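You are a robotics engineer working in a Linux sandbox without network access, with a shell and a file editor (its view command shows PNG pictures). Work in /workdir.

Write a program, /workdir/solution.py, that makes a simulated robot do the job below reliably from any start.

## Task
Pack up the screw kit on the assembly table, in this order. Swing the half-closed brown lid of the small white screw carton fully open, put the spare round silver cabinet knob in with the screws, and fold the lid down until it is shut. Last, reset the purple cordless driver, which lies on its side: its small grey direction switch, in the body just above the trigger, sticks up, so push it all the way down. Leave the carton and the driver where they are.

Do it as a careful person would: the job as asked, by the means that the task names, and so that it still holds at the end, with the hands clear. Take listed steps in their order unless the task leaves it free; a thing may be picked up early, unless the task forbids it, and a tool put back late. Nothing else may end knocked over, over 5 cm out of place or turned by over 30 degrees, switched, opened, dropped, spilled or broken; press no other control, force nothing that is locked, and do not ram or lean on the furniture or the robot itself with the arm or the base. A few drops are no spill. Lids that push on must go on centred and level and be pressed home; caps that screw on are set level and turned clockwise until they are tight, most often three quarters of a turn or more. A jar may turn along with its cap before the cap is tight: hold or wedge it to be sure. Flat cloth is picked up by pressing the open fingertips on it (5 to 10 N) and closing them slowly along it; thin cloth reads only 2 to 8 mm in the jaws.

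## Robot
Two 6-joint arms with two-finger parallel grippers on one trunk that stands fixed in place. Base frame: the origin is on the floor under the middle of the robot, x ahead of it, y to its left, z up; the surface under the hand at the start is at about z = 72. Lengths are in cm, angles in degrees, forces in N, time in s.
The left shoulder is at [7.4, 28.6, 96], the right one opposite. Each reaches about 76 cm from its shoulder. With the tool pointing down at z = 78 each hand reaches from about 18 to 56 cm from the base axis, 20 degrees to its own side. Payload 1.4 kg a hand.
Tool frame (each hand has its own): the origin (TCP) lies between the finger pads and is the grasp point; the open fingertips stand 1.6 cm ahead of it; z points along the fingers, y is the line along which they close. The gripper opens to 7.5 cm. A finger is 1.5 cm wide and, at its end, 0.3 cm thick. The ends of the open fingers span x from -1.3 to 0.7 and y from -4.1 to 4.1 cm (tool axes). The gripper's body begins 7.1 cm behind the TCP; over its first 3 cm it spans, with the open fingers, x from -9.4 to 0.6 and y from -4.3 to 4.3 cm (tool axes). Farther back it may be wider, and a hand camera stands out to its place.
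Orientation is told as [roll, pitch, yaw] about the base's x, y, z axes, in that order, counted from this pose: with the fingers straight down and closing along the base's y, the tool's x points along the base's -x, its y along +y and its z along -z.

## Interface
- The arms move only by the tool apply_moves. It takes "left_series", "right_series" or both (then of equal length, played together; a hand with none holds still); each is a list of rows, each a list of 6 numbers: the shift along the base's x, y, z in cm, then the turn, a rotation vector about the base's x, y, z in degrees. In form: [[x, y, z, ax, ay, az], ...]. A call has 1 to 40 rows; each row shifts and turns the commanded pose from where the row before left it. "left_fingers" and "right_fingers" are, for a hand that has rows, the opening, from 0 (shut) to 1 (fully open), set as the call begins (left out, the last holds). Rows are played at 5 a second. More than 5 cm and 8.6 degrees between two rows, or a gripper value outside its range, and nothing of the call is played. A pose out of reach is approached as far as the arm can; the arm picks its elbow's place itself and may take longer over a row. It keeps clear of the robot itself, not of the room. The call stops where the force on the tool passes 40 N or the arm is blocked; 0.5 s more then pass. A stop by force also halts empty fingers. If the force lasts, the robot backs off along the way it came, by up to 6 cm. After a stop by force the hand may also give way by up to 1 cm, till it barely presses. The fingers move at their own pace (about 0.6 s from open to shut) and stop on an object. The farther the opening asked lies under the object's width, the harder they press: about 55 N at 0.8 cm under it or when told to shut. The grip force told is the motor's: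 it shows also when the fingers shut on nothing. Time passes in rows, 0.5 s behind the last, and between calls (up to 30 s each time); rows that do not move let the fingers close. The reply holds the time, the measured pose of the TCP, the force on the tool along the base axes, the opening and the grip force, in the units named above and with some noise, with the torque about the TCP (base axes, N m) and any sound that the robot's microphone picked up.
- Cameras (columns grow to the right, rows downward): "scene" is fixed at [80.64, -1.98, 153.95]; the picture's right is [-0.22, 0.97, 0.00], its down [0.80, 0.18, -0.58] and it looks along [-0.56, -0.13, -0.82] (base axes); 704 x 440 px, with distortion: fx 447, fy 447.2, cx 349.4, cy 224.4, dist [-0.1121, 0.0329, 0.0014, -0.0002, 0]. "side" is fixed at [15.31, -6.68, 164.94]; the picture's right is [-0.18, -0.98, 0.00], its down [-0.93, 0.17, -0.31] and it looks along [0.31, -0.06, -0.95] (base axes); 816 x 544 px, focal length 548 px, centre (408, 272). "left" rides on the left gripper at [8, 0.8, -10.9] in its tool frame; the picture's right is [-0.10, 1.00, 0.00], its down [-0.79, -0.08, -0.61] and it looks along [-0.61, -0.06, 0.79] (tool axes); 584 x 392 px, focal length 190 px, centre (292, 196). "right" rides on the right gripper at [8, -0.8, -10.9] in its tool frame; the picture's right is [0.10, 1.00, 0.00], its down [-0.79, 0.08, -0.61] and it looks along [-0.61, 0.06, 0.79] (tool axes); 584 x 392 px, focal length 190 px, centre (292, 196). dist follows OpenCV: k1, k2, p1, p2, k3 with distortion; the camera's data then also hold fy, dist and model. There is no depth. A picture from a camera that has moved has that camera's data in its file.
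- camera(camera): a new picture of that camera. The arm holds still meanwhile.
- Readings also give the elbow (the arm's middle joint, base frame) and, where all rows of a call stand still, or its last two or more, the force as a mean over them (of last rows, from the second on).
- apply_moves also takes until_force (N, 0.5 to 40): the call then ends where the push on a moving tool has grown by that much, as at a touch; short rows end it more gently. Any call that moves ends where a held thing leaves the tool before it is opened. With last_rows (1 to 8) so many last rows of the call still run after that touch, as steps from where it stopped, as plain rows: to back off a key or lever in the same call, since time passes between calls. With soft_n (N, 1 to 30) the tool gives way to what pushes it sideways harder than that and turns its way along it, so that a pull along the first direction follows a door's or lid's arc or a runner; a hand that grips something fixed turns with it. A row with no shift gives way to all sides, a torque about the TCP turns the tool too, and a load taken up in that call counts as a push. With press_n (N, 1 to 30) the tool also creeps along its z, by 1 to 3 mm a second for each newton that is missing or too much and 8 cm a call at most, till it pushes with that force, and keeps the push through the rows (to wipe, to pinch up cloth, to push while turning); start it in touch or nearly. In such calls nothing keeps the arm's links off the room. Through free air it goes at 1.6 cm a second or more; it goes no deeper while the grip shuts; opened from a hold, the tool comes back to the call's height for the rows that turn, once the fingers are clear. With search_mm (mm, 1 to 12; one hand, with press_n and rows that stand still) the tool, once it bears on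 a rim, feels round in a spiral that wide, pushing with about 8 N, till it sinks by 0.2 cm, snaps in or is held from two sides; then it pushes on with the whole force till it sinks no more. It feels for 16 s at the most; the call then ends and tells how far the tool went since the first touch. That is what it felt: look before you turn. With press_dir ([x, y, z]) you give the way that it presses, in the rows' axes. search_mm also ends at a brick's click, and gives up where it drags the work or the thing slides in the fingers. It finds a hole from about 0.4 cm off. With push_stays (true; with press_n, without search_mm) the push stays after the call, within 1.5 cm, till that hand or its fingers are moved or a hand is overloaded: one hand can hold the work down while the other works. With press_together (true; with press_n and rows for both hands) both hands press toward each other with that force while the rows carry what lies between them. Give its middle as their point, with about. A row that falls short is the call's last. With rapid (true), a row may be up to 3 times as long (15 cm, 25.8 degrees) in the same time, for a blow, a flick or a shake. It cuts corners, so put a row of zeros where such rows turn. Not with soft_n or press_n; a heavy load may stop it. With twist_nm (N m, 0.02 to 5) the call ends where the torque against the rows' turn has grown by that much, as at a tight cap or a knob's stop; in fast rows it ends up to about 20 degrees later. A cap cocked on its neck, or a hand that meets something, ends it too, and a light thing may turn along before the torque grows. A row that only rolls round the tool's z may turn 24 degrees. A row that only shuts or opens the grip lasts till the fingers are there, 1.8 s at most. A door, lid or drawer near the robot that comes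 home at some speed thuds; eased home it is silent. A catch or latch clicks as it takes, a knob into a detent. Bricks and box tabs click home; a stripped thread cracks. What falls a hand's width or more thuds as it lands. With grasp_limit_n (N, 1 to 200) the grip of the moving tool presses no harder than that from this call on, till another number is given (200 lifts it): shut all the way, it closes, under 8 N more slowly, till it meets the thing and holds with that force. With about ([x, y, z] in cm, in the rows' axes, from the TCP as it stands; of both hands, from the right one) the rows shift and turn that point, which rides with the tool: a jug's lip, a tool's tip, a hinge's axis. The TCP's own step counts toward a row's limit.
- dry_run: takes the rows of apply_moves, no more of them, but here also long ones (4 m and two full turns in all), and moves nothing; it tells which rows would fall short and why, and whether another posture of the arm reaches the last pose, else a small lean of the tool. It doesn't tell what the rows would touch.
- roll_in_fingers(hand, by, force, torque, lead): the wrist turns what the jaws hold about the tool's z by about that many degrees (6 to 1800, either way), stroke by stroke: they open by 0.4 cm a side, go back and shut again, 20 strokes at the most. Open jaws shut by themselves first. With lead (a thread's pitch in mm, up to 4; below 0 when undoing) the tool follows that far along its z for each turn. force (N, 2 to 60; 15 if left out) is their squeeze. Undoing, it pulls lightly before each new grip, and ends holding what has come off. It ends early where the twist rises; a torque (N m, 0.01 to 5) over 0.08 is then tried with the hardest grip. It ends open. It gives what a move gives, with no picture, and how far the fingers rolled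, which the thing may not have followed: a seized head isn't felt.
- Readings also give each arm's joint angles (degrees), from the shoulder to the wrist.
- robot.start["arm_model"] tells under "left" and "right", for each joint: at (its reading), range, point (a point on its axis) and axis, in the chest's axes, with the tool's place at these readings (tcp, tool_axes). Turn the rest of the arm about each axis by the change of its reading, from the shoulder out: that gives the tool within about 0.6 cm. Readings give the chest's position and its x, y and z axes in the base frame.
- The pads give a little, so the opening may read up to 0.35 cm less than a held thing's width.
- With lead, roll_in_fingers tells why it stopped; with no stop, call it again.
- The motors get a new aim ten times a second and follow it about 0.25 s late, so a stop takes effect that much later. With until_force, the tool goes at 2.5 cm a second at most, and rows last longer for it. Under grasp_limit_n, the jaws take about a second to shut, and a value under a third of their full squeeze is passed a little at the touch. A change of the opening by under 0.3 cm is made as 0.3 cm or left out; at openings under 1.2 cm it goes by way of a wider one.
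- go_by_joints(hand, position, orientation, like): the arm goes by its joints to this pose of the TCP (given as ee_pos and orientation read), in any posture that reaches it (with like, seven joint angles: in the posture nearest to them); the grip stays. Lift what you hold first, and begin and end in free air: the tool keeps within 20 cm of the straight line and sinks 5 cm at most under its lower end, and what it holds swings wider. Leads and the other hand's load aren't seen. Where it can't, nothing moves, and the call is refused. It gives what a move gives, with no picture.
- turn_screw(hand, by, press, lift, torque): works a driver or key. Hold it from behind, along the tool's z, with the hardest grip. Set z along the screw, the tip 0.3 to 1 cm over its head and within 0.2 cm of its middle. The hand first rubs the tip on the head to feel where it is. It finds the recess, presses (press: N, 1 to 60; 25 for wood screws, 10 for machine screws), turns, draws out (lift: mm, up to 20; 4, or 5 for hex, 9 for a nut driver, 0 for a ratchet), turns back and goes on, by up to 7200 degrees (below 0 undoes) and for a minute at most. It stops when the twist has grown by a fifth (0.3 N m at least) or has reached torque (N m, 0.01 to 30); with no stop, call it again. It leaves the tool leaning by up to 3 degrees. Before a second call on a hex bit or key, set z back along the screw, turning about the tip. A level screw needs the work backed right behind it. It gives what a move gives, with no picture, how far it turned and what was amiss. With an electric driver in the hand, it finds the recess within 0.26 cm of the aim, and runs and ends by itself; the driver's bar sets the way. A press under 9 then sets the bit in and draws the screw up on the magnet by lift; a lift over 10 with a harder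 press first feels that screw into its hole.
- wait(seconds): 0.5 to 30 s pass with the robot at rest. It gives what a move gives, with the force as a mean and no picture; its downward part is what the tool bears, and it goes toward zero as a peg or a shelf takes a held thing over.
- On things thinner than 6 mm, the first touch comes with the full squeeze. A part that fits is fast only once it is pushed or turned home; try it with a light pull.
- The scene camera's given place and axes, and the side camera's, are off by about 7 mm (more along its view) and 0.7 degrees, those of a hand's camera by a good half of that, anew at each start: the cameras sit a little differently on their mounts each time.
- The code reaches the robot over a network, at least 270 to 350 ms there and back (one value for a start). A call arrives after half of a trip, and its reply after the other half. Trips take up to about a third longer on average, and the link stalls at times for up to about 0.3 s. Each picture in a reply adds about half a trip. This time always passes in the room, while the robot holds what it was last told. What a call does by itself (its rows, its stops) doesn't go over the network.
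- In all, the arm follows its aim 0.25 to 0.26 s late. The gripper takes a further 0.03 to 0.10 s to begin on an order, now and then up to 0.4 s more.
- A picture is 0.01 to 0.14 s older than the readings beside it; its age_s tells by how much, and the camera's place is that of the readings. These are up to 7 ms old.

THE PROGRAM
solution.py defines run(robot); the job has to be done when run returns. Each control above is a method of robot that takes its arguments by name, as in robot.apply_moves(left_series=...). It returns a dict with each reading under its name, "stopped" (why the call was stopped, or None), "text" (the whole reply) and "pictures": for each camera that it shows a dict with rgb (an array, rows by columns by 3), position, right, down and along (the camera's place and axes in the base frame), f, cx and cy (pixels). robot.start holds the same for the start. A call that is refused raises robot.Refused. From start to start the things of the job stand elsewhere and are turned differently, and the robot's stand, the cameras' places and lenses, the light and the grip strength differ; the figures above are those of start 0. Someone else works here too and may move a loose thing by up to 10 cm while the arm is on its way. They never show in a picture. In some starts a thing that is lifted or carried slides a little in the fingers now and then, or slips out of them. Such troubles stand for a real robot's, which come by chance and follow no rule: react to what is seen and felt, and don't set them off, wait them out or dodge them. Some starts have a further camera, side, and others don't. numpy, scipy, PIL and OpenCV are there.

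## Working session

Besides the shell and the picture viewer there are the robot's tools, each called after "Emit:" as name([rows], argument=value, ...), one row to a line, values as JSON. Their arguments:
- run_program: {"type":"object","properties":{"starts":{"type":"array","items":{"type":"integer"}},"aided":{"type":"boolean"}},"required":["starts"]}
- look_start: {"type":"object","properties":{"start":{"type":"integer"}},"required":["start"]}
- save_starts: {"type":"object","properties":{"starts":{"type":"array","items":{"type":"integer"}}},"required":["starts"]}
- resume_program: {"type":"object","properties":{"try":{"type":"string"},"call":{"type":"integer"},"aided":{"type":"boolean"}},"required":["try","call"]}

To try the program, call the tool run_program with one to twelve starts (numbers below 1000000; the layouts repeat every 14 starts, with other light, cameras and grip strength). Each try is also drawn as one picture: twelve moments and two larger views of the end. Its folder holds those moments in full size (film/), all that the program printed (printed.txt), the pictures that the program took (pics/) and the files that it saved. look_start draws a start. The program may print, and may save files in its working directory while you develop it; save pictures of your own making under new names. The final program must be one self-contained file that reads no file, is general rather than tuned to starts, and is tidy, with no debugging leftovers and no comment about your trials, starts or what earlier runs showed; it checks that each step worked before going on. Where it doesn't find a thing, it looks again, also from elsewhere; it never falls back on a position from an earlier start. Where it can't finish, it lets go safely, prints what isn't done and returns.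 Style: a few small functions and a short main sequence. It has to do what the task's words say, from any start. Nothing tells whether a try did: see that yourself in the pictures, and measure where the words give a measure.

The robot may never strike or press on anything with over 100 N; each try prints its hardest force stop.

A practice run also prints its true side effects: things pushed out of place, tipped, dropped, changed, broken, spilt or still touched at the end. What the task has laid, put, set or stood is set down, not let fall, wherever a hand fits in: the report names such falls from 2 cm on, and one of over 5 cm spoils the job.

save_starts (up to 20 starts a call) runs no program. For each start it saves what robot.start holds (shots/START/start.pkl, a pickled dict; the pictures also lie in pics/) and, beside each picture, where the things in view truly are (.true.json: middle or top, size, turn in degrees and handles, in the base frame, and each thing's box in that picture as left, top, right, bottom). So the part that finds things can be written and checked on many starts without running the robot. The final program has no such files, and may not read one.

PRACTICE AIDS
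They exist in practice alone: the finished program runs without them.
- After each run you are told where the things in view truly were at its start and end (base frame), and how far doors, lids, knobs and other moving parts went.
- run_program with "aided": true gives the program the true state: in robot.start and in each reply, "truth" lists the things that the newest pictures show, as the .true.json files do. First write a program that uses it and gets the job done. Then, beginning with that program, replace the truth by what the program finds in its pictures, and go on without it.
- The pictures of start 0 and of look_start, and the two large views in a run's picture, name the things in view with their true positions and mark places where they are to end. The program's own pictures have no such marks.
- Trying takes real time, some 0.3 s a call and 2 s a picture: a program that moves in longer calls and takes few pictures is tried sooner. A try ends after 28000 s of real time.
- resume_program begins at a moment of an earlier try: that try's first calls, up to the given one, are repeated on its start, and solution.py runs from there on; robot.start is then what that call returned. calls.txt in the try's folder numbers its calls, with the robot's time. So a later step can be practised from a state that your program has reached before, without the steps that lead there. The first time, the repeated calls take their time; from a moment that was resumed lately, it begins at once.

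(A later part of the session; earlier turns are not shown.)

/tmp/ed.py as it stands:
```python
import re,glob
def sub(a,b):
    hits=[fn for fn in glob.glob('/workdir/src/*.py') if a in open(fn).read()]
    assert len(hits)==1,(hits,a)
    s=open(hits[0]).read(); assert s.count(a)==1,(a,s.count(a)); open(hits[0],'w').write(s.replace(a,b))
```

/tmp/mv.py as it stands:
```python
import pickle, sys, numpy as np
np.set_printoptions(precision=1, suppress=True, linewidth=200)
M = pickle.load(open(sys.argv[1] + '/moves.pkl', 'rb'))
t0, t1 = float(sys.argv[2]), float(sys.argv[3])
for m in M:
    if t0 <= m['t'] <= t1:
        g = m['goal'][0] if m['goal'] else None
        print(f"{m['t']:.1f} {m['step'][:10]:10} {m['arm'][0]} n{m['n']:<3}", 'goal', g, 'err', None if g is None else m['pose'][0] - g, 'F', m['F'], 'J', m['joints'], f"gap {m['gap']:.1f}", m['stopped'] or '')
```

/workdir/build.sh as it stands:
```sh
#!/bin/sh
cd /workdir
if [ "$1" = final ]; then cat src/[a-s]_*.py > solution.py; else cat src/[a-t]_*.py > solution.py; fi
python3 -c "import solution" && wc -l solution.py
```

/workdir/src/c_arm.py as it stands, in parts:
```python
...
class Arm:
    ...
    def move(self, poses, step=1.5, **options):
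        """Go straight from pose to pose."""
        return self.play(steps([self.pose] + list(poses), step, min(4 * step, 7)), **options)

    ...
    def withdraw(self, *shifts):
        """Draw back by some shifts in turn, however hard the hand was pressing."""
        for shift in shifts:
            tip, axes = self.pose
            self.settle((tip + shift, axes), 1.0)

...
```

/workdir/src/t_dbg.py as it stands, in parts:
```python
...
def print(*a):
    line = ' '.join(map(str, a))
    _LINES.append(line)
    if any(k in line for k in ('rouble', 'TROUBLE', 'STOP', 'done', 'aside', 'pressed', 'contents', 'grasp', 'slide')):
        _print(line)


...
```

```bash
cd /workdir && python3 - <<'E'
import pickle, glob, numpy as np
np.set_printoptions(precision=1, suppress=True, linewidth=200)
for f in sorted(glob.glob('/workdir/runs/*/moves.pkl')):
    M=pickle.load(open(f,'rb'))
    for i,m in enumerate(M):
        if m.get('stopped') and 'left the tool' in m['stopped']:
            k=max([j for j in range(i) if M[j]['n']==0 and M[j]['gap']<3.3] or [0])
            print(f.split('/')[-2], m['step'], f"t+{m['t']-M[k]['t']:.1f} gap0 {M[k]['gap']:.2f} gap before {M[i-1]['gap']:.2f} rise {m['pose'][0][2]-M[k]['pose'][0][2]:.1f}", m['stopped'][11:17], m['n'])
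E
grep -n "hold\|rouble\|grasp" runs/086_start317/debug.txt | tr '\n' ';' | cut -c1-900; echo; python3 /tmp/mv.py runs/086_start317 50 72 | cut -c1-170;  python3 /tmp/mv.py runs/086_start317 225 250 | cut -c1-170
```

```text
017_start108 pick_knob t+65.9 gap0 7.50 gap before 5.21 rise -24.1 row 2  0
022_start11 pick_knob t+1.4 gap0 2.77 gap before 2.77 rise 0.6 row 2  7
024_start4 pick_knob t+2.6 gap0 1.62 gap before 1.62 rise 3.0 row 7  7
024_start4 pack_knob t+4.5 gap0 1.62 gap before 1.62 rise 12.5 row 6  15
024_start4 pick_knob t+70.1 gap0 1.62 gap before 3.48 rise 2.3 row 7  7
027_start4 pick_knob t+2.0 gap0 1.62 gap before 1.62 rise 3.1 row 6  7
027_start4 pick_knob t+2.9 gap0 1.62 gap before 1.62 rise 4.0 row 7  7
032_start203 pick_knob t+2.7 gap0 1.65 gap before 1.65 rise 4.1 row 7  7
050_start247 pack_knob t+6.1 gap0 1.46 gap before 1.45 rise 19.2 row 10 26
068_start303 pick_knob t+2.1 gap0 1.60 gap before 1.60 rise 3.0 row 7  7
071_start331 pick_knob t+2.8 gap0 1.61 gap before 1.61 rise 3.1 row 7  7
076_start303 pick_knob t+2.7 gap0 1.64 gap before 1.64 rise 3.2 row 7  7
076_start359 pick_knob t+2.8 gap0 1.58 gap before 1.58 rise 2.0 row 7  7
077_start303 pick_knob t+44.1 gap0 7.50 gap before 3.50 rise -23.0 row 5  0
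077_start303 pick_knob t+2.5 gap0 1.60 gap before 1.60 rise 4.2 row 7  7
086_start313 set_down t+29.4 gap0 1.65 gap before 1.65 rise 13.0 row 17 20
086_start317 pick_knob t+6.6 gap0 1.51 gap before 1.51 rise 6.9 row 5  5
086_start317 pick_knob t+3.4 gap0 1.65 gap before 1.65 rise 4.2 row 5  5
10:   grasp left gap 5.2 bank -0.29 slant 31 [-11.  80.  23.  52. -19. 112.];11:   hold 1.51;13:Trouble: the left hand was stopped.;26:   grasp left gap 5.2 bank -0.25 slant 34 [ -9.  77.  30.  49. -24. 111.];27:   hold 1.68;28:   hold 1.68;30:   hold 1.68;31:   hold 1.68;32:   hold 1.68;40:   grasp left gap 5.1 bank -0.01 slant 11 [  0.  74.  26.  76. -11. 108.];41:   hold 1.65;43:Trouble: the left hand was stopped.;60:   grasp left gap 5.2 bank -0.04 slant 7 [ -1.  71.  33.  72.  -5. 109.];61:   hold 1.65;62:   hold 1.65;63:Trouble: injected after the pick.;66:   hold 1.65;67:   hold 1.65;68:   hold 1.65;75:   grasp left gap 5.3 bank 0.00 slant 0 [ -2.  57.  59.  64.  -0. -56.];76:   hold 1.65;77:   hold 1.65;78:   hold 1.65;81:   hold 1.65;82:   hold 1.65;83:   hold 1.65;84:Trouble: injected in the carton.;87:   hold 1.62;88:   hold 1.62;89:   hold 1.62;96:   grasp left gap 5.1 bank 0

52.3 pick_knob  l n34  goal [50.5  1.4 93.5] err [-0.2  0.1  0.3] F [-7.2  4.8 -2.4] J [ 31.8  43.5   0.   51.8  69.7 100.7 101.7] gap 7.5 
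61.5 pick_knob  l n15  goal [64.3 11.  77.7] err [ 0.1 -0.4  0.1] F [-8.6  1.1  0.9] J [  7.7  68.1   0.   54.5  34.2  65.4 108.6] gap 5.2 
64.9 pick_knob  l n4   goal [66.1  9.8 77.5] err [0.1 0.3 0.2] F [-10.3   1.3   0.2] J [  9.1  70.8   0.   48.5  35.4  70.2 111.2] gap 5.2 
66.7 pick_knob  l n4   goal [66.5  9.3 76.3] err [ 0.1  0.1 -0. ] F [-13.8   2.5   2.4] J [ 10.   74.5   0.   43.7  36.8  71.1 112. ] gap 5.2 
68.4 pick_knob  l n3   goal [66.9  9.  75.5] err [ 0.  -0.   0.1] F [-9.7  2.3  2.2] J [ 10.4  76.7   0.   41.1  36.9  71.3 112.4] gap 5.2 
69.9 pick_knob  l n2   goal [67.1  8.7 74.9] err [-0.  -0.  -0.1] F [-10.9   1.5   2.2] J [ 10.7  78.8   0.   38.2  37.8  71.7 112.4] gap 5.2 
71.2 pick_knob  l n1   goal [67.2  8.5 74.5] err [0.1 0.1 0.1] F [-9.3  2.6  1.9] J [ 10.8  79.8   0.   36.9  37.7  71.7 112.4] gap 5.2 
225.7 sweep_lid  r n3   goal [55.3 14.1 81.7] err [0.2 0.2 0.3] F [-12.8  -8.5   0.6] J [33.  72.5  0.  38.4 33.7 70.5 90.6] gap 0.0 
228.0 sweep_lid  r n5   goal [55.3 14.1 80.2] err [0.3 0.4 0.8] F [-0.8 -1.1  1.7] J [33.  72.8  0.  40.7 29.9 70.2 90.6] gap 0.0 
229.6 sweep_lid  r n3   goal [55.4 13.5 83.2] err [-0.3  0.1 -1.9] F [ 6.4  4.7 -0.9] J [32.5 70.   0.  45.1 29.7 69.9 90.1] gap 0.0 
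231.0 sweep_lid  r n2   goal [55.4 13.5 83.2] err [-0.5 -0.3 -1.1] F [ 2.4  3.4 -2.3] J [32.3 68.7  0.  45.  32.  69.9 89.8] gap 0.0 
232.4 sweep_lid  r n2   goal [55.4 13.5 83.2] err [-0.2 -0.2 -0.2] F [-3.3 -1.2 -2. ] J [32.2 68.1  0.  44.9 31.5 69.9 89.7] gap 0.0 
234.3 sweep_lid  r n4   goal [54.9 11.7 86.4] err [0.6 0.2 0.6] F [ 5.   3.9 -1. ] J [30.9 62.5  0.  47.5 33.6 69.3 88.7] gap 0.0 
237.4 sweep_lid  r n7   goal [49.   1.8 89.8] err [-0.3  0.1  0.5] F [6.5 5.  0.8] J [30.5 29.4  0.  92.1 24.1 85.8 85. ] gap 7.5 
249.5 pick_knob  r n35  goal [ 10.3 -54.5  98.3] err [ 0.4 -0.4  0.5] F [ 1.4 -2.3  1. ] J [-79.8  -9.3   0.  107.2  66.6  89.1   0. ] gap 7.5 
```

```bash
cd /workdir && python3 /tmp/mv.py runs/086_start317 72 86 | cut -c1-190; python3 - <<'E'
import pickle, glob, numpy as np
np.set_printoptions(precision=1, suppress=True, linewidth=200)
for f in sorted(glob.glob('/workdir/runs/08[56]_*/moves.pkl')):
    M=pickle.load(open(f,'rb'))
    for i,m in enumerate(M):
        if m['step']=='pick_knob' and m['n']==0 and m['gap']<3.3:
            j=i+1; out=[]
            while j<len(M) and M[j]['step']=='pick_knob' and M[j]['n']<8 and M[j]['goal']:
                out.append(f"{M[j]['pose'][0][2]-m['pose'][0][2]:.1f}"); j+=1
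            print(f.split('/')[-2][-3:], ' '.join(out), end=' | ')
E
```

```text
73.4 pick_knob  l n0   goal None err None F [-10.7   2.1   1. ] J [ 10.8  80.7   0.   35.1  39.   71.6 112.4] gap 3.5 
76.2 pick_knob  l n0   goal None err None F [ 9.5 -1.2  0.5] J [ 10.7  81.    0.   34.7  38.   70.4 112.6] gap 1.5 
77.7 pick_knob  l n2   goal [67.6  8.2 76.4] err [-0.4  0.2 -1.4] F [ 8.7 -1.  -2.9] J [ 10.7  80.1   0.   35.7  39.   70.8 112.6] gap 1.5 
79.1 pick_knob  l n2   goal [67.6  8.2 76.4] err [-0.7  0.3 -1. ] F [10.7 -1.7 -3.1] J [ 10.7  79.6   0.   35.4  40.7  70.9 112.6] gap 1.5 
80.6 pick_knob  l n2   goal [67.6  8.2 76.4] err [0.1 0.1 0.5] F [-8.5  1.9  0.1] J [ 10.7  78.5   0.   34.9  40.   70.7 112.4] gap 1.5 
82.8 pick_knob  l n5   goal [65.6 10.6 80.9] err [ 0.8 -0.7  1. ] F [ 6.6 -1.4  0. ] J [  9.3  65.7   0.   50.3  36.2  70.  111.2] gap 0.0 stopped in row 5 (left hand): the held thing left t
84.2 let_go     l n2   goal [66.4  9.8 83. ] err [-0.8  0.2 -1.8] F [-7.8  0.9 -0.6] J [  9.3  65.5   0.   51.   37.8  70.  111.2] gap 0.0 
85.8 let_go     l n2   goal [66.4  9.8 83. ] err [ 0.1 -0.1  0.3] F [-3.  -0.1 -1.5] J [  9.4  64.9   0.   48.5  38.7  70.  111.2] gap 0.0 
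275 0.1 1.1 5.7 | 275 0.3 0.8 5.7 | 285 0.1 1.1 5.4 | 313 0.1 0.9 5.5 | 331 0.1 1.5 5.5 | 331 0.1 1.2 5.8 | 309 0.1 0.3 2.4 4.4 | 309 0.2 1.1 6.1 | 309 0.4 1.5 6.5 | 312 0.3 1.1 6.1 | 312 0.2 1.3 6.2 | 312 0.2 1.5 6.1 | 312 0.7 1.7 6.3 | 313 0.1 0.9 5.1 | 313 0.5 0.9 5.9 | 313 0.1 1.0 6.0 | 314 0.1 0.7 1.3 5.2 | 314 0.8 6.3 | 314 0.4 1.7 6.7 | 317 0.1 0.5 2.0 6.9 | 317 0.1 0.7 1.5 5.4 | 317 1.4 4.2 | 317 0.3 1.0 5.5 | 317 0.3 1.4 6.5 | 317 0.7 5.0 | 
```

```bash
cd /tmp && python3 - <<'E'
from ed import sub
sub('''    arm.withdraw(1.5 * Z, poses[0][0] - tip)
''','''    arm.move([(tip + 1.5 * Z, axes), (poses[0][0] + Z, axes)], 1)
''')
sub("_FAULTS = ['pick', 'bottom']","_FAULTS = ['pick', 'bottom'] * 10")
E
cd /workdir && ./build.sh
```

```text
1817 solution.py
```

Emit:
run_program(starts=[318,321], aided=true)

```text
start 318: the program ran to its end; ended at 710 s after 238 calls; force stops 0; side effects: none; picture: runs/087_start318/film.png
truly, at the start (base frame, cm): carton lid middle [42.3, -6.7, 83.1], turned to 39.8 degrees (shut 0.0, open 170.0); cabinet knob middle [59.6, 13.3, 73.3], turned -138.0 degrees; open screw carton middle [43.1, -6.9, 75.7], turned 168.0 degrees; cordless driver direction switch middle [62.2, -16.0, 75.5], slid to 0.8 (shut 0.0, open 0.8); carcass screw middle [41.8, -6.8, 72.8], turned 166.0 degrees; battery pack middle [59.0, -29.7, 75.7], turned -18.0 degrees; cordless driver middle [63.5, -19.2, 75.2], turned -18.0 degrees; cordless driver trigger middle [64.4, -18.3, 75.1], slid to -0.0 (shut 0.0, open 0.8)
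truly, at the end (base frame, cm): carton lid middle [34.1, -5.6, 80.6], turned to 170.0 degrees (shut 0.0, open 170.0); cabinet knob middle [53.7, 24.8, 73.3], turned -113.0 degrees; open screw carton middle [44.4, -7.4, 75.7], turned 170.0 degrees; cordless driver direction switch middle [62.2, -16.0, 75.5], slid to 0.8 (shut 0.0, open 0.8)
truly, parts that move: carton lid turns from 0 (shut) to 170 (open) degrees: 39.8 at the start, 39.8 to 170 on the way, 170 at the end; cordless driver direction switch slides from 0 (shut) to 8 (open) mm: 8 at the start, 8 to 8 on the way, 8 at the end; cordless driver trigger slides from 0 (shut) to 8 (open) mm: -0 at the start, -0 to -0 on the way, -0 at the end; battery release button turns from 0 (shut) to 10 (open) degrees: -0 at the start, -0 to -0 on the way, -0 at the end; cordless driver chuck turns from 0 (shut) to 360 (open) degrees: -0 at the start, -0 to -0 on the way, -0 at the end
   grasp left gap 5.2 bank -0.06 slant 25 [-17.  77.  26.  65. -22. 110.]
Trouble: injected after the pick.
   grasp left gap 5.2 bank 0.00 slant 0 [-26.  62.  49.  69.  -0.  70.]
Trouble: injected in the carton.
   grasp left gap 5.2 bank 0.00 slant 0 [-25.  62.  50.  67.  -0. -46.]
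Trouble: injected after the pick.
   grasp left gap 5.2 bank 0.00 slant 0 [-15.  44.  86.  50.  -0.  -4.]
Trouble: injected in the carton.
   grasp left gap 5.2 bank 0.00 slant 0 [-28.  41.  92.  48.  -0. -18.]
Trouble: injected after the pick.
   grasp left gap 5.2 bank 0.00 slant 0 [-24.  25. 121.  34.  -0. -53.]
Trouble: injected in the carton.
   grasp left gap 5.2 bank 0.00 slant 0 [-10.  29. 114.  37.  -0. -87.]
Trouble: injected after the pick.
   grasp left gap 5.2 bank 0.00 slant 0 [  -7.   45.   84.   51.   -0. -110.]
Trouble: injected in the carton.
Not done: put the knob in, shut the lid, reset the switch.

start 321: the program ran to its end; ended at 566 s after 207 calls; force stops 0; side effects: stray knob was dropped, not set down; cabinet knob was let fall 14 cm into its place; picture: runs/087_start321/film.png
truly, at the start (base frame, cm): carton lid middle [35.6, 1.6, 83.1], turned to 39.8 degrees (shut 0.0, open 170.0); cabinet knob middle [58.8, 6.2, 73.3], turned -127.0 degrees; open screw carton middle [35.1, 1.0, 75.7], turned 53.0 degrees; cordless driver direction switch middle [62.2, -21.0, 75.5], slid to 0.8 (shut 0.0, open 0.8); carcass screw middle [30.9, 2.5, 72.8], turned 59.0 degrees; carcass screw middle [32.9, 1.6, 72.8], turned 55.0 degrees; carcass screw middle [35.8, 2.2, 72.8], turned 51.0 degrees; carcass screw middle [36.2, -1.0, 72.8], turned 59.0 degrees; carcass screw middle [39.1, -0.9, 72.8], turned 60.0 degrees; cordless driver middle [63.5, -24.2, 75.2], turned -18.0 degrees; battery pack middle [59.0, -34.7, 75.7], turned -18.0 degrees; cordless driver trigger middle [64.4, -23.3, 75.1], slid to -0.0 (shut 0.0, open 0.8)
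truly, at the end (base frame, cm): carton lid middle [41.3, 9.7, 80.6], turned to 170.0 degrees (shut 0.0, open 170.0); cabinet knob middle [45.2, 18.8, 73.3], turned 146.0 degrees; open screw carton middle [35.3, 1.1, 75.7], turned 55.0 degrees; cordless driver direction switch middle [62.2, -21.0, 75.5], slid to 0.8 (shut 0.0, open 0.8)
truly, parts that move: carton lid turns from 0 (shut) to 170 (open) degrees: 39.8 at the start, 39.8 to 170 on the way, 170 at the end; cordless driver direction switch slides from 0 (shut) to 8 (open) mm: 8 at the start, 8 to 8 on the way, 8 at the end; cordless driver trigger slides from 0 (shut) to 8 (open) mm: -0 at the start, -0 to -0 on the way, -0 at the end; cordless driver chuck turns from 0 (shut) to 360 (open) degrees: -0 at the start, -0 to -0 on the way, -0 at the end; battery release button turns from 0 (shut) to 10 (open) degrees: -0 at the start, -0 to -0 on the way, -0 at the end
   grasp left gap 5.2 bank -0.06 slant 19 [-16.  75.  30.  65. -17. 111.]
Trouble: injected after the pick.
   grasp left gap 5.3 bank 0.07 slant 5 [-17.  70.  34.  71.   0. -47.]
Trouble: injected in the carton.
   grasp left gap 5.2 bank 0.00 slant 0 [-13.  55.  64.  61.  -0. -60.]
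Trouble: injected after the pick.
   grasp left gap 5.3 bank 0.00 slant 0 [ -0.  61.  52.  67.  -0. 105.]
Trouble: injected in the carton.
   grasp left gap 5.4 bank 0.04 slant 2 [-11.  45.  84.  54.   0.  94.]
Trouble: injected after the pick.
   grasp left gap 5.3 bank -0.00 slant 6 [ -0.  61.  55.  63.  -5. 109.]
Trouble: injected in the carton.
   grasp left gap 5.3 bank -0.00 slant 6 [  0.  61.  54.  63.  -5. 109.]
Trouble: injected after the pick.
   grasp left gap 5.2 bank 0.00 slant 0 [-5. 56. 62. 62. -0. 27.]
  STOP left stopped in row 7 (left hand): the held thing left the tool; the commanded pose is now the measured one | []
Trouble: the left hand was held up on its way.
Not done: put the knob in, shut the lid, reset the switch.
```

```bash
cd /tmp && python3 - <<'E'
from ed import sub
sub("_FAULTS = ['pick', 'bottom'] * 10","_FAULTS = []")
E
cd /workdir && ./build.sh final && cp solution.py final_v5.py && diff final_v4.py final_v5.py; awk 'length>120' solution.py | wc -l; python3 -m pyflakes solution.py 2>&1 | head; grep -n "taken_at\|last_views\|open(\|pickle\|truth" solution.py
```

```text
1547 solution.py
351,353c351,353
<             if self.reading["stopped"]:
<                 return False
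<         return True
---
>             if self.reading["stopped"] or "out of reach" in self.reading["text"]:
>                 break
>         return not self.reading["stopped"]
371c371
<             if not self.move([(aim, goal[1])], 0.5, rest=1) or norm(aim - self.pose[0]) > 1.8:
---
>             if not self.move([(aim, goal[1])], 0.5, rest=1) or norm(aim - self.pose[0]) > max(short, 1.8):
398c398
<         best = (-np.inf, None)
---
>         spare, best = raised * [3, 3, 15, 3, 3, 3], (-np.inf, None)
402c402
<             tips, axes = self.forward(np.clip(joints, JOINT_LOW + 3 * raised, JOINT_HIGH - 3 * raised))
---
>             tips, axes = self.forward(np.clip(joints, JOINT_LOW + spare, JOINT_HIGH - spare))
411c411
<         """Go through the air to the goal."""
---
>         """Go through the air to the goal, setting out anew where the end of the arm's reach cuts the way short."""
413,419c413,423
<         poses, kept = self.route(goal, hand, parts), [self.pose]
<         for pose, after in zip(poses[1:], poses[2:]):
<             swing = np.abs(self.joints(*after) - self.joints(*kept[-1])).max()
<             if swing > 7 or len(steps([kept[-1], after], 3, 7)) > 1:
<                 kept.append(pose)
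<         if not self.play(steps(kept + [goal], 3, 7), gap, rest=2) or norm(self.pose[0] - goal[0]) > 4:
<             raise Trouble(f"the {self.name} hand was held up on its way")
---
>         for _ in range(3):
>             poses, kept = self.route(goal, hand, parts), [self.pose]
>             for pose, after in zip(poses[1:], poses[2:]):
>                 swing = np.abs(self.joints(*after) - self.joints(*kept[-1])).max()
>                 if swing > 7 or len(steps([kept[-1], after], 3, 7)) > 1:
>                     kept.append(pose)
>             if not self.play(steps(kept + [goal], 3, 7), gap, rest=2):
>                 break
>             if norm(self.pose[0] - goal[0]) < 4 and angle_between(self.pose[1], goal[1]) < 15:
>                 return
>         raise Trouble(f"the {self.name} hand was held up on its way")
932a937
>         self.last_views = {}
951c956
<         view = self.prepare(name, self.robot.camera(camera=name)["pictures"][name])
---
>         view = self.last_views[name] = self.prepare(name, self.robot.camera(camera=name)["pictures"][name])
988a994,1003
>     def overlook(self):
>         """Take a picture of the whole table with the hands out of the way."""
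>         self.park()
>         self.view("scene")
> 
>     def bareness(self, spots):
>         """How surely the last picture of the whole table shows it bare round each of some spots."""
>         view, patch = self.last_views["scene"], lathe(Z, 0, (0, 2), (0, 4), (0, 6))
>         return sample(view.colours["table"], view.project(spots[:, None] + patch)).mean(1)
> 
1237,1241d1251
< def bareness(view, spots):
<     """How surely the view shows bare table round each of some spots."""
<     return sample(view.colours["table"], view.project(spots[:, None] + lathe(Z, 0, (0, 2), (0, 4), (0, 6)))).mean(1)
< 
< 
1249,1250c1259
<     bench.park()
<     view = bench.view("scene")
---
>     bench.overlook()
1259c1268
<                 options.append((count * (push[0] - 3) + take[0] + 5 * bareness(view, there[None, :3])[0], ahead))
---
>                 options.append((count * (push[0] - 3) + take[0] + 5 * bench.bareness(there[None, :3])[0], ahead))
1350c1359
<     arm.settle(poses[0], 0.5, 2)
---
>     arm.settle(poses[0], 0.5, 2, leeway=1.4)
1363c1372
< def laying(bench, view):
---
> def laying(bench):
1374c1383
<         merit = 6 * bareness(view, spots) + np.minimum(room, 7) / 2 - norm(spots - tip) / 10 - abs(yaw) / 50
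---
>         merit = 6 * bench.bareness(spots) + np.minimum(room, 7) / 2 - norm(spots - tip) / 10 - abs(yaw) / 50
1382,1383c1391
<     bench.park()
<     view = bench.view("scene")
---
>     bench.overlook()
1385c1393
<     set_down(bench, arm, bench.plan(laying(bench, view), "set the knob aside", arm)[1])
---
>     set_down(bench, arm, bench.plan(laying(bench), "set the knob aside", arm)[1])
1390,1391c1398,1399
< def placing(bench):
<     """The course on which the held knob goes straight down into the carton."""
---
> def placing(bench, height, step):
>     """The course on which the held knob goes straight down into the carton, its middle to some height."""
1396,1397c1404,1406
<         axes, hand = arm.attitudes(carton[:3]), np.r_[balls(4), [[*arm.held, 1.8]]]
<         local = (hand[:, :3] - arm.held) @ np.swapaxes(arm.twist @ axes, -1, -2) @ about(Z, carton[3]) + 2.6 * Z
---
>         axes, hand = arm.attitudes(carton[:3], step), np.r_[balls(4), [[*arm.held, 1.8]]]
>         axes = axes[(arm.slack(carton[:3] + 5 * Z, axes) > -10) & (slant(axes[:, :, 2]) < 50)]
>         local = (hand[:, :3] - arm.held) @ np.swapaxes(arm.twist @ axes, -1, -2) @ about(Z, carton[3]) + height * Z
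1400c1409
<         tips = on_thing(carton, 2.6 * Z - middle) - axes @ arm.held
---
>         tips = on_thing(carton, height * Z - middle) - axes @ arm.held
1405a1415,1423
> def way_into_carton(bench, arm):
>     """The poses that bring the held knob as near to the screws as the hand fits in."""
>     for height, step in ((2.6, 10), (2.6, 5), (3.6, 5), (4.8, 5)):
>         way = plan([arm], placing(bench, height, step))
>         if way:
>             return way[2]
>     raise Trouble(f"the {arm.name} hand cannot reach into the carton")
> 
> 
1423,1424c1441,1442
<     arm, what = pick_knob(bench), "reach into the carton"
<     bench.go(arm, bench.plan(placing(bench), what, arm)[1][0])
---
>     arm = pick_knob(bench)
>     bench.go(arm, way_into_carton(bench, arm)[0])
1428c1446
<     set_down(bench, arm, bench.plan(placing(bench), what, arm)[1])
---
>     set_down(bench, arm, way_into_carton(bench, arm))
1489c1507
<     """Put back whatever a hand holds, and take both hands out of the way."""
---
>     """Set down whatever a hand holds, elsewhere than where it failed, and take both hands out of the way."""
1491,1492c1509,1510
<         if arm.pose[0][2] < TABLE + 11:
<             arm.move([(arm.pose[0] + min(TABLE + 11 - arm.pose[0][2], 6) * Z, arm.pose[1])])
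---
>         tip, axes = arm.pose
>         arm.settle((tip + np.clip(TABLE + 11 - tip[2], 0, 6) * Z, axes), 1.0, leeway=np.inf)
1494,1495c1512,1513
<             tip, axes = arm.taken_at
<             set_down(bench, arm, [(tip - back * axes[:, 2], axes) for back in (5, 1.5, 0)])
---
>             bench.spent_eyes.append(arm.eye)
>             set_down(bench, arm, bench.plan(bench.afresh(laying(bench)), "set the knob down", arm)[1])
1528c1546
<     attempt(bench, let_go, 1)
---
>     attempt(bench, let_go, 4)
0
python3.13: No module named pyflakes
275:        self.taken_at = None  # The pose in which they took it.
937:        self.last_views = {}
956:        view = self.last_views[name] = self.prepare(name, self.robot.camera(camera=name)["pictures"][name])
1001:        view, patch = self.last_views["scene"], lathe(Z, 0, (0, 2), (0, 4), (0, 6))
1349:    tip, axes = arm.taken_at = arm.pose
1380:        tip, axes = arm.taken_at
```

Emit:
run_program(starts=[288,289,290,291,292,293,294])

```text
start 288: the program ran to its end; ended at 238 s after 85 calls; force stops 0; side effects: none; picture: runs/088_start288/film.png
truly, at the start (base frame, cm): carton lid middle [37.4, -3.4, 83.1], turned to 39.8 degrees (shut 0.0, open 170.0); cabinet knob middle [60.7, -2.7, 73.3], turned 149.0 degrees; open screw carton middle [37.7, -4.1, 75.7], turned 114.0 degrees; cordless driver direction switch middle [62.2, -16.0, 75.5], slid to 0.8 (shut 0.0, open 0.8); carcass screw middle [34.3, -7.1, 72.8], turned 121.0 degrees; carcass screw middle [36.2, -5.7, 72.8], turned 116.0 degrees; carcass screw middle [37.0, -2.9, 72.8], turned 112.0 degrees; battery pack middle [59.0, -29.7, 75.7], turned -18.0 degrees; cordless driver middle [63.5, -19.2, 75.2], turned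 -18.0 degrees; cordless driver trigger middle [64.4, -18.3, 75.1], slid to -0.0 (shut 0.0, open 0.8)
truly, at the end (base frame, cm): carton lid middle [38.3, -5.0, 79.6], turned to -0.0 degrees (shut 0.0, open 170.0); cabinet knob middle [36.7, -4.9, 74.1], turned 108.0 degrees; open screw carton middle [38.1, -4.6, 75.7], turned 117.0 degrees
truly, parts that move: carton lid turns from 0 (shut) to 170 (open) degrees: 39.8 at the start, -0 to 170 on the way, -0 at the end; cordless driver direction switch slides from 0 (shut) to 8 (open) mm: 8 at the start, -0 to 8 on the way, -0 at the end; cordless driver trigger slides from 0 (shut) to 8 (open) mm: -0 at the start, -0 to -0 on the way, -0 at the end; battery release button turns from 0 (shut) to 10 (open) degrees: -0 at the start, -0 to -0 on the way, -0 at the end; cordless driver chuck turns from 0 (shut) to 360 (open) degrees: -0 at the start, -0 to -0 on the way, -0 at the end
All done.

start 289: the program ran to its end; ended at 324 s after 100 calls; force stops 0; side effects: none; picture: runs/088_start289/film.png
truly, at the start (base frame, cm): carton lid middle [55.8, 2.9, 83.1], turned to 39.8 degrees (shut 0.0, open 170.0); cabinet knob middle [66.5, 9.6, 73.3], turned 90.0 degrees; open screw carton middle [55.9, 2.1, 75.7], turned 95.0 degrees; cordless driver direction switch middle [62.2, -16.0, 75.5], slid to 0.8 (shut 0.0, open 0.8); carcass screw middle [51.7, 0.4, 72.8], turned 101.0 degrees; carcass screw middle [53.9, 1.1, 72.8], turned 96.0 degrees; carcass screw middle [55.6, 3.4, 72.8], turned 93.0 degrees; battery pack middle [59.0, -29.7, 75.7], turned -18.0 degrees; cordless driver middle [63.5, -19.2, 75.2], turned -18.0 degrees; carcass screw middle [58.1, 1.3, 72.8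], turned 100.0 degrees; cordless driver trigger middle [64.4, -18.3, 75.1], slid to -0.0 (shut 0.0, open 0.8); carcass screw middle [60.2, 3.4, 72.8], turned 102.0 degrees
truly, at the end (base frame, cm): carton lid middle [56.1, 1.8, 79.6], turned to -0.0 degrees (shut 0.0, open 170.0); cabinet knob middle [59.8, 1.8, 74.1], turned 42.0 degrees; open screw carton middle [56.1, 2.3, 75.7], turned 93.0 degrees; cordless driver direction switch middle [62.2, -16.0, 74.7], slid to -0.0 (shut 0.0, open 0.8)
truly, parts that move: carton lid turns from 0 (shut) to 170 (open) degrees: 39.8 at the start, -0 to 170 on the way, -0 at the end; cordless driver direction switch slides from 0 (shut) to 8 (open) mm: 8 at the start, -0 to 8 on the way, -0 at the end; cordless driver trigger slides from 0 (shut) to 8 (open) mm: -0 at the start, -0 to -0 on the way, -0 at the end; cordless driver chuck turns from 0 (shut) to 360 (open) degrees: -0 at the start, -0 to -0 on the way, -0 at the end; battery release button turns from 0 (shut) to 10 (open) degrees: -0 at the start, -0 to -0 on the way, -0 at the end
All done.

start 290: the program ran to its end; ended at 255 s after 85 calls; force stops 0; side effects: none; picture: runs/088_start290/film.png
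truly, at the start (base frame, cm): carton lid middle [42.3, -6.7, 83.1], turned to 39.8 degrees (shut 0.0, open 170.0); cabinet knob middle [59.6, 13.3, 73.3], turned -138.0 degrees; open screw carton middle [43.1, -6.9, 75.7], turned 168.0 degrees; cordless driver direction switch middle [62.2, -16.0, 75.5], slid to 0.8 (shut 0.0, open 0.8); carcass screw middle [41.8, -6.8, 72.8], turned 166.0 degrees; carcass screw middle [43.2, -2.4, 72.8], turned 175.0 degrees; battery pack middle [59.0, -29.7, 75.7], turned -18.0 degrees; cordless driver middle [63.5, -19.2, 75.2], turned -18.0 degrees; cordless driver trigger middle [64.4, -18.3, 75.1], slid to -0.0 (shut 0.0, open 0.8)
truly, at the end (base frame, cm): carton lid middle [42.2, -6.6, 79.6], turned to -0.0 degrees (shut 0.0, open 170.0); cabinet knob middle [42.0, -8.3, 74.0], turned -24.0 degrees; open screw carton middle [41.7, -6.5, 75.7], turned 165.0 degrees; cordless driver direction switch middle [62.2, -16.0, 74.7], slid to -0.0 (shut 0.0, open 0.8)
truly, parts that move: carton lid turns from 0 (shut) to 170 (open) degrees: 39.8 at the start, -0 to 170 on the way, -0 at the end; cordless driver direction switch slides from 0 (shut) to 8 (open) mm: 8 at the start, -0 to 8 on the way, -0 at the end; cordless driver trigger slides from 0 (shut) to 8 (open) mm: -0 at the start, -0 to -0 on the way, -0 at the end; battery release button turns from 0 (shut) to 10 (open) degrees: -0 at the start, -0 to -0 on the way, -0 at the end; cordless driver chuck turns from 0 (shut) to 360 (open) degrees: -0 at the start, -0 to -0 on the way, -0 at the end
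All done.

start 291: the program ran to its end; ended at 252 s after 83 calls; force stops 0; side effects: none; picture: runs/088_start291/film.png
truly, at the start (base frame, cm): carton lid middle [44.9, -11.9, 83.1], turned to 39.8 degrees (shut 0.0, open 170.0); cabinet knob middle [46.5, 8.3, 73.3], turned 146.0 degrees; open screw carton middle [44.1, -12.1, 75.7], turned 11.0 degrees; cordless driver direction switch middle [62.2, -16.0, 75.5], slid to 0.8 (shut 0.0, open 0.8); carcass screw middle [43.6, -14.3, 72.8], turned 17.0 degrees; carcass screw middle [42.8, -10.3, 72.8], turned 13.0 degrees; carcass screw middle [45.9, -16.2, 72.8], turned 19.0 degrees; carcass screw middle [45.4, -11.7, 72.8], turned 9.0 degrees; battery pack middle [59.0, -29.8, 75.7], turned -18.0 degrees
truly, at the end (base frame, cm): carton lid middle [43.7, -12.7, 79.6], turned to -0.0 degrees (shut 0.0, open 170.0); cabinet knob middle [43.2, -16.0, 74.0], turned -163.0 degrees; open screw carton middle [44.2, -12.5, 75.7], turned 14.0 degrees; cordless driver direction switch middle [62.2, -16.1, 74.7], slid to -0.0 (shut 0.0, open 0.8)
truly, parts that move: carton lid turns from 0 (shut) to 170 (open) degrees: 39.8 at the start, -0 to 170 on the way, -0 at the end; cordless driver direction switch slides from 0 (shut) to 8 (open) mm: 8 at the start, -0 to 8 on the way, -0 at the end; cordless driver trigger slides from 0 (shut) to 8 (open) mm: -0 at the start, -0 to -0 on the way, -0 at the end; battery release button turns from 0 (shut) to 10 (open) degrees: -0 at the start, -0 to -0 on the way, -0 at the end; cordless driver chuck turns from 0 (shut) to 360 (open) degrees: -0 at the start, -0 to -0 on the way, -0 at the end
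All done.

start 292: the program ran to its end; ended at 230 s after 84 calls; force stops 0; side effects: none; picture: runs/088_start292/film.png
truly, at the start (base frame, cm): carton lid middle [38.0, 5.3, 83.1], turned to 39.8 degrees (shut 0.0, open 170.0); cabinet knob middle [59.6, 10.5, 73.3], turned 102.0 degrees; open screw carton middle [37.5, 5.9, 75.7], turned -47.0 degrees; cordless driver direction switch middle [62.2, -16.0, 75.5], slid to 0.8 (shut 0.0, open 0.8); carcass screw middle [34.9, 2.3, 72.8], turned -40.0 degrees; carcass screw middle [35.3, 5.2, 72.8], turned -42.0 degrees; carcass screw middle [38.5, 5.0, 72.8], turned -49.0 degrees; carcass screw middle [38.4, 7.9, 72.8], turned -45.0 degrees; carcass screw middle [39.7, 9.8, 72.8], turned -41.0 degrees
truly, at the end (base frame, cm): carton lid middle [36.6, 6.5, 79.6], turned to -0.0 degrees (shut 0.0, open 170.0); cabinet knob middle [36.7, 5.0, 74.2], turned 43.0 degrees; open screw carton middle [36.9, 6.2, 75.7], turned -47.0 degrees; cordless driver direction switch middle [62.2, -16.1, 74.7], slid to -0.0 (shut 0.0, open 0.8)
truly, parts that move: carton lid turns from 0 (shut) to 170 (open) degrees: 39.8 at the start, -0 to 170 on the way, -0 at the end; cordless driver direction switch slides from 0 (shut) to 8 (open) mm: 8 at the start, -0 to 8 on the way, -0 at the end; cordless driver trigger slides from 0 (shut) to 8 (open) mm: -0 at the start, -0 to -0 on the way, -0 at the end; cordless driver chuck turns from 0 (shut) to 360 (open) degrees: -0 at the start, -0 to -0 on the way, -0 at the end; battery release button turns from 0 (shut) to 10 (open) degrees: -0 at the start, -0 to -0 on the way, -0 at the end
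All done.

start 293: the program ran to its end; ended at 219 s after 81 calls; force stops 0; side effects: none; picture: runs/088_start293/film.png
truly, at the start (base frame, cm): carton lid middle [35.6, 1.6, 83.1], turned to 39.8 degrees (shut 0.0, open 170.0); cabinet knob middle [58.8, 6.2, 73.3], turned -127.0 degrees; open screw carton middle [35.1, 1.0, 75.7], turned 53.0 degrees; cordless driver direction switch middle [62.2, -21.0, 75.5], slid to 0.8 (shut 0.0, open 0.8); carcass screw middle [30.9, 2.5, 72.8], turned 59.0 degrees; carcass screw middle [32.9, 1.6, 72.8], turned 55.0 degrees; carcass screw middle [35.8, 2.2, 72.8], turned 51.0 degrees; carcass screw middle [36.2, -1.0, 72.8], turned 59.0 degrees; carcass screw middle [39.1, -0.9, 72.8], turned 60.0 degrees; battery pack middle [59.0, -34.7, 75.7], turned -18.0 degrees; cordless driver middle [63.5, -24.2, 75.2], turned -18.0 degrees; cordless driver trigger middle [64.4, -23.3, 75.1], slid to -0.0 (shut 0.0, open 0.8)
truly, at the end (base frame, cm): carton lid middle [34.7, 0.6, 79.6], turned to -0.0 degrees (shut 0.0, open 170.0); cabinet knob middle [33.7, 1.4, 74.1], turned -161.0 degrees; open screw carton middle [35.0, 0.9, 75.7], turned 54.0 degrees
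truly, parts that move: carton lid turns from 0 (shut) to 170 (open) degrees: 39.8 at the start, -0 to 170 on the way, -0 at the end; cordless driver direction switch slides from 0 (shut) to 8 (open) mm: 8 at the start, -0 to 8 on the way, -0 at the end; cordless driver trigger slides from 0 (shut) to 8 (open) mm: -0 at the start, -0 to -0 on the way, -0 at the end; cordless driver chuck turns from 0 (shut) to 360 (open) degrees: -0 at the start, -0 to -0 on the way, -0 at the end; battery release button turns from 0 (shut) to 10 (open) degrees: -0 at the start, -0 to -0 on the way, -0 at the end
All done.

start 294: the program ran to its end; ended at 240 s after 84 calls; force stops 0; side effects: none; picture: runs/088_start294/film.png
truly, at the start (base frame, cm): carton lid middle [37.1, -11.3, 83.1], turned to 39.8 degrees (shut 0.0, open 170.0); cabinet knob middle [54.2, -2.0, 73.3], turned 173.0 degrees; open screw carton middle [37.0, -10.5, 75.7], turned -84.0 degrees; cordless driver direction switch middle [62.2, -16.0, 75.5], slid to 0.8 (shut 0.0, open 0.8); carcass screw middle [32.7, -11.9, 72.8], turned -77.0 degrees; carcass screw middle [37.3, -11.8, 72.8], turned -86.0 degrees; carcass screw middle [34.8, -9.8, 72.8], turned -78.0 degrees; carcass screw middle [39.0, -9.4, 72.8], turned -82.0 degrees; carcass screw middle [41.1, -8.7, 72.8], turned -78.0 degrees; battery pack middle [59.0, -29.8, 75.7], turned -18.0 degrees; cordless driver middle [63.4, -19.2, 75.2], turned -18.0 degrees; cordless driver trigger middle [64.4, -18.4, 75.1], slid to -0.0 (shut 0.0, open 0.8); battery release button middle [64.5, -31.8, 75.7], turned to -0.0 degrees (shut 0.0, open 10.0)
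truly, at the end (base frame, cm): carton lid middle [36.9, -9.8, 79.6], turned to -0.0 degrees (shut 0.0, open 170.0); cabinet knob middle [38.6, -10.5, 74.5], turned 139.0 degrees; open screw carton middle [36.9, -10.3, 75.7], turned -87.0 degrees; cordless driver direction switch middle [62.2, -16.1, 74.7], slid to -0.0 (shut 0.0, open 0.8)
truly, parts that move: carton lid turns from 0 (shut) to 170 (open) degrees: 39.8 at the start, -0 to 170 on the way, -0 at the end; cordless driver direction switch slides from 0 (shut) to 8 (open) mm: 8 at the start, -0 to 8 on the way, -0 at the end; cordless driver trigger slides from 0 (shut) to 8 (open) mm: -0 at the start, -0 to -0 on the way, -0 at the end; battery release button turns from 0 (shut) to 10 (open) degrees: -0 at the start, -0 to -0 on the way, -0 at the end; cordless driver chuck turns from 0 (shut) to 360 (open) degrees: -0 at the start, -0 to -0 on the way, -0 at the end
All done.
```

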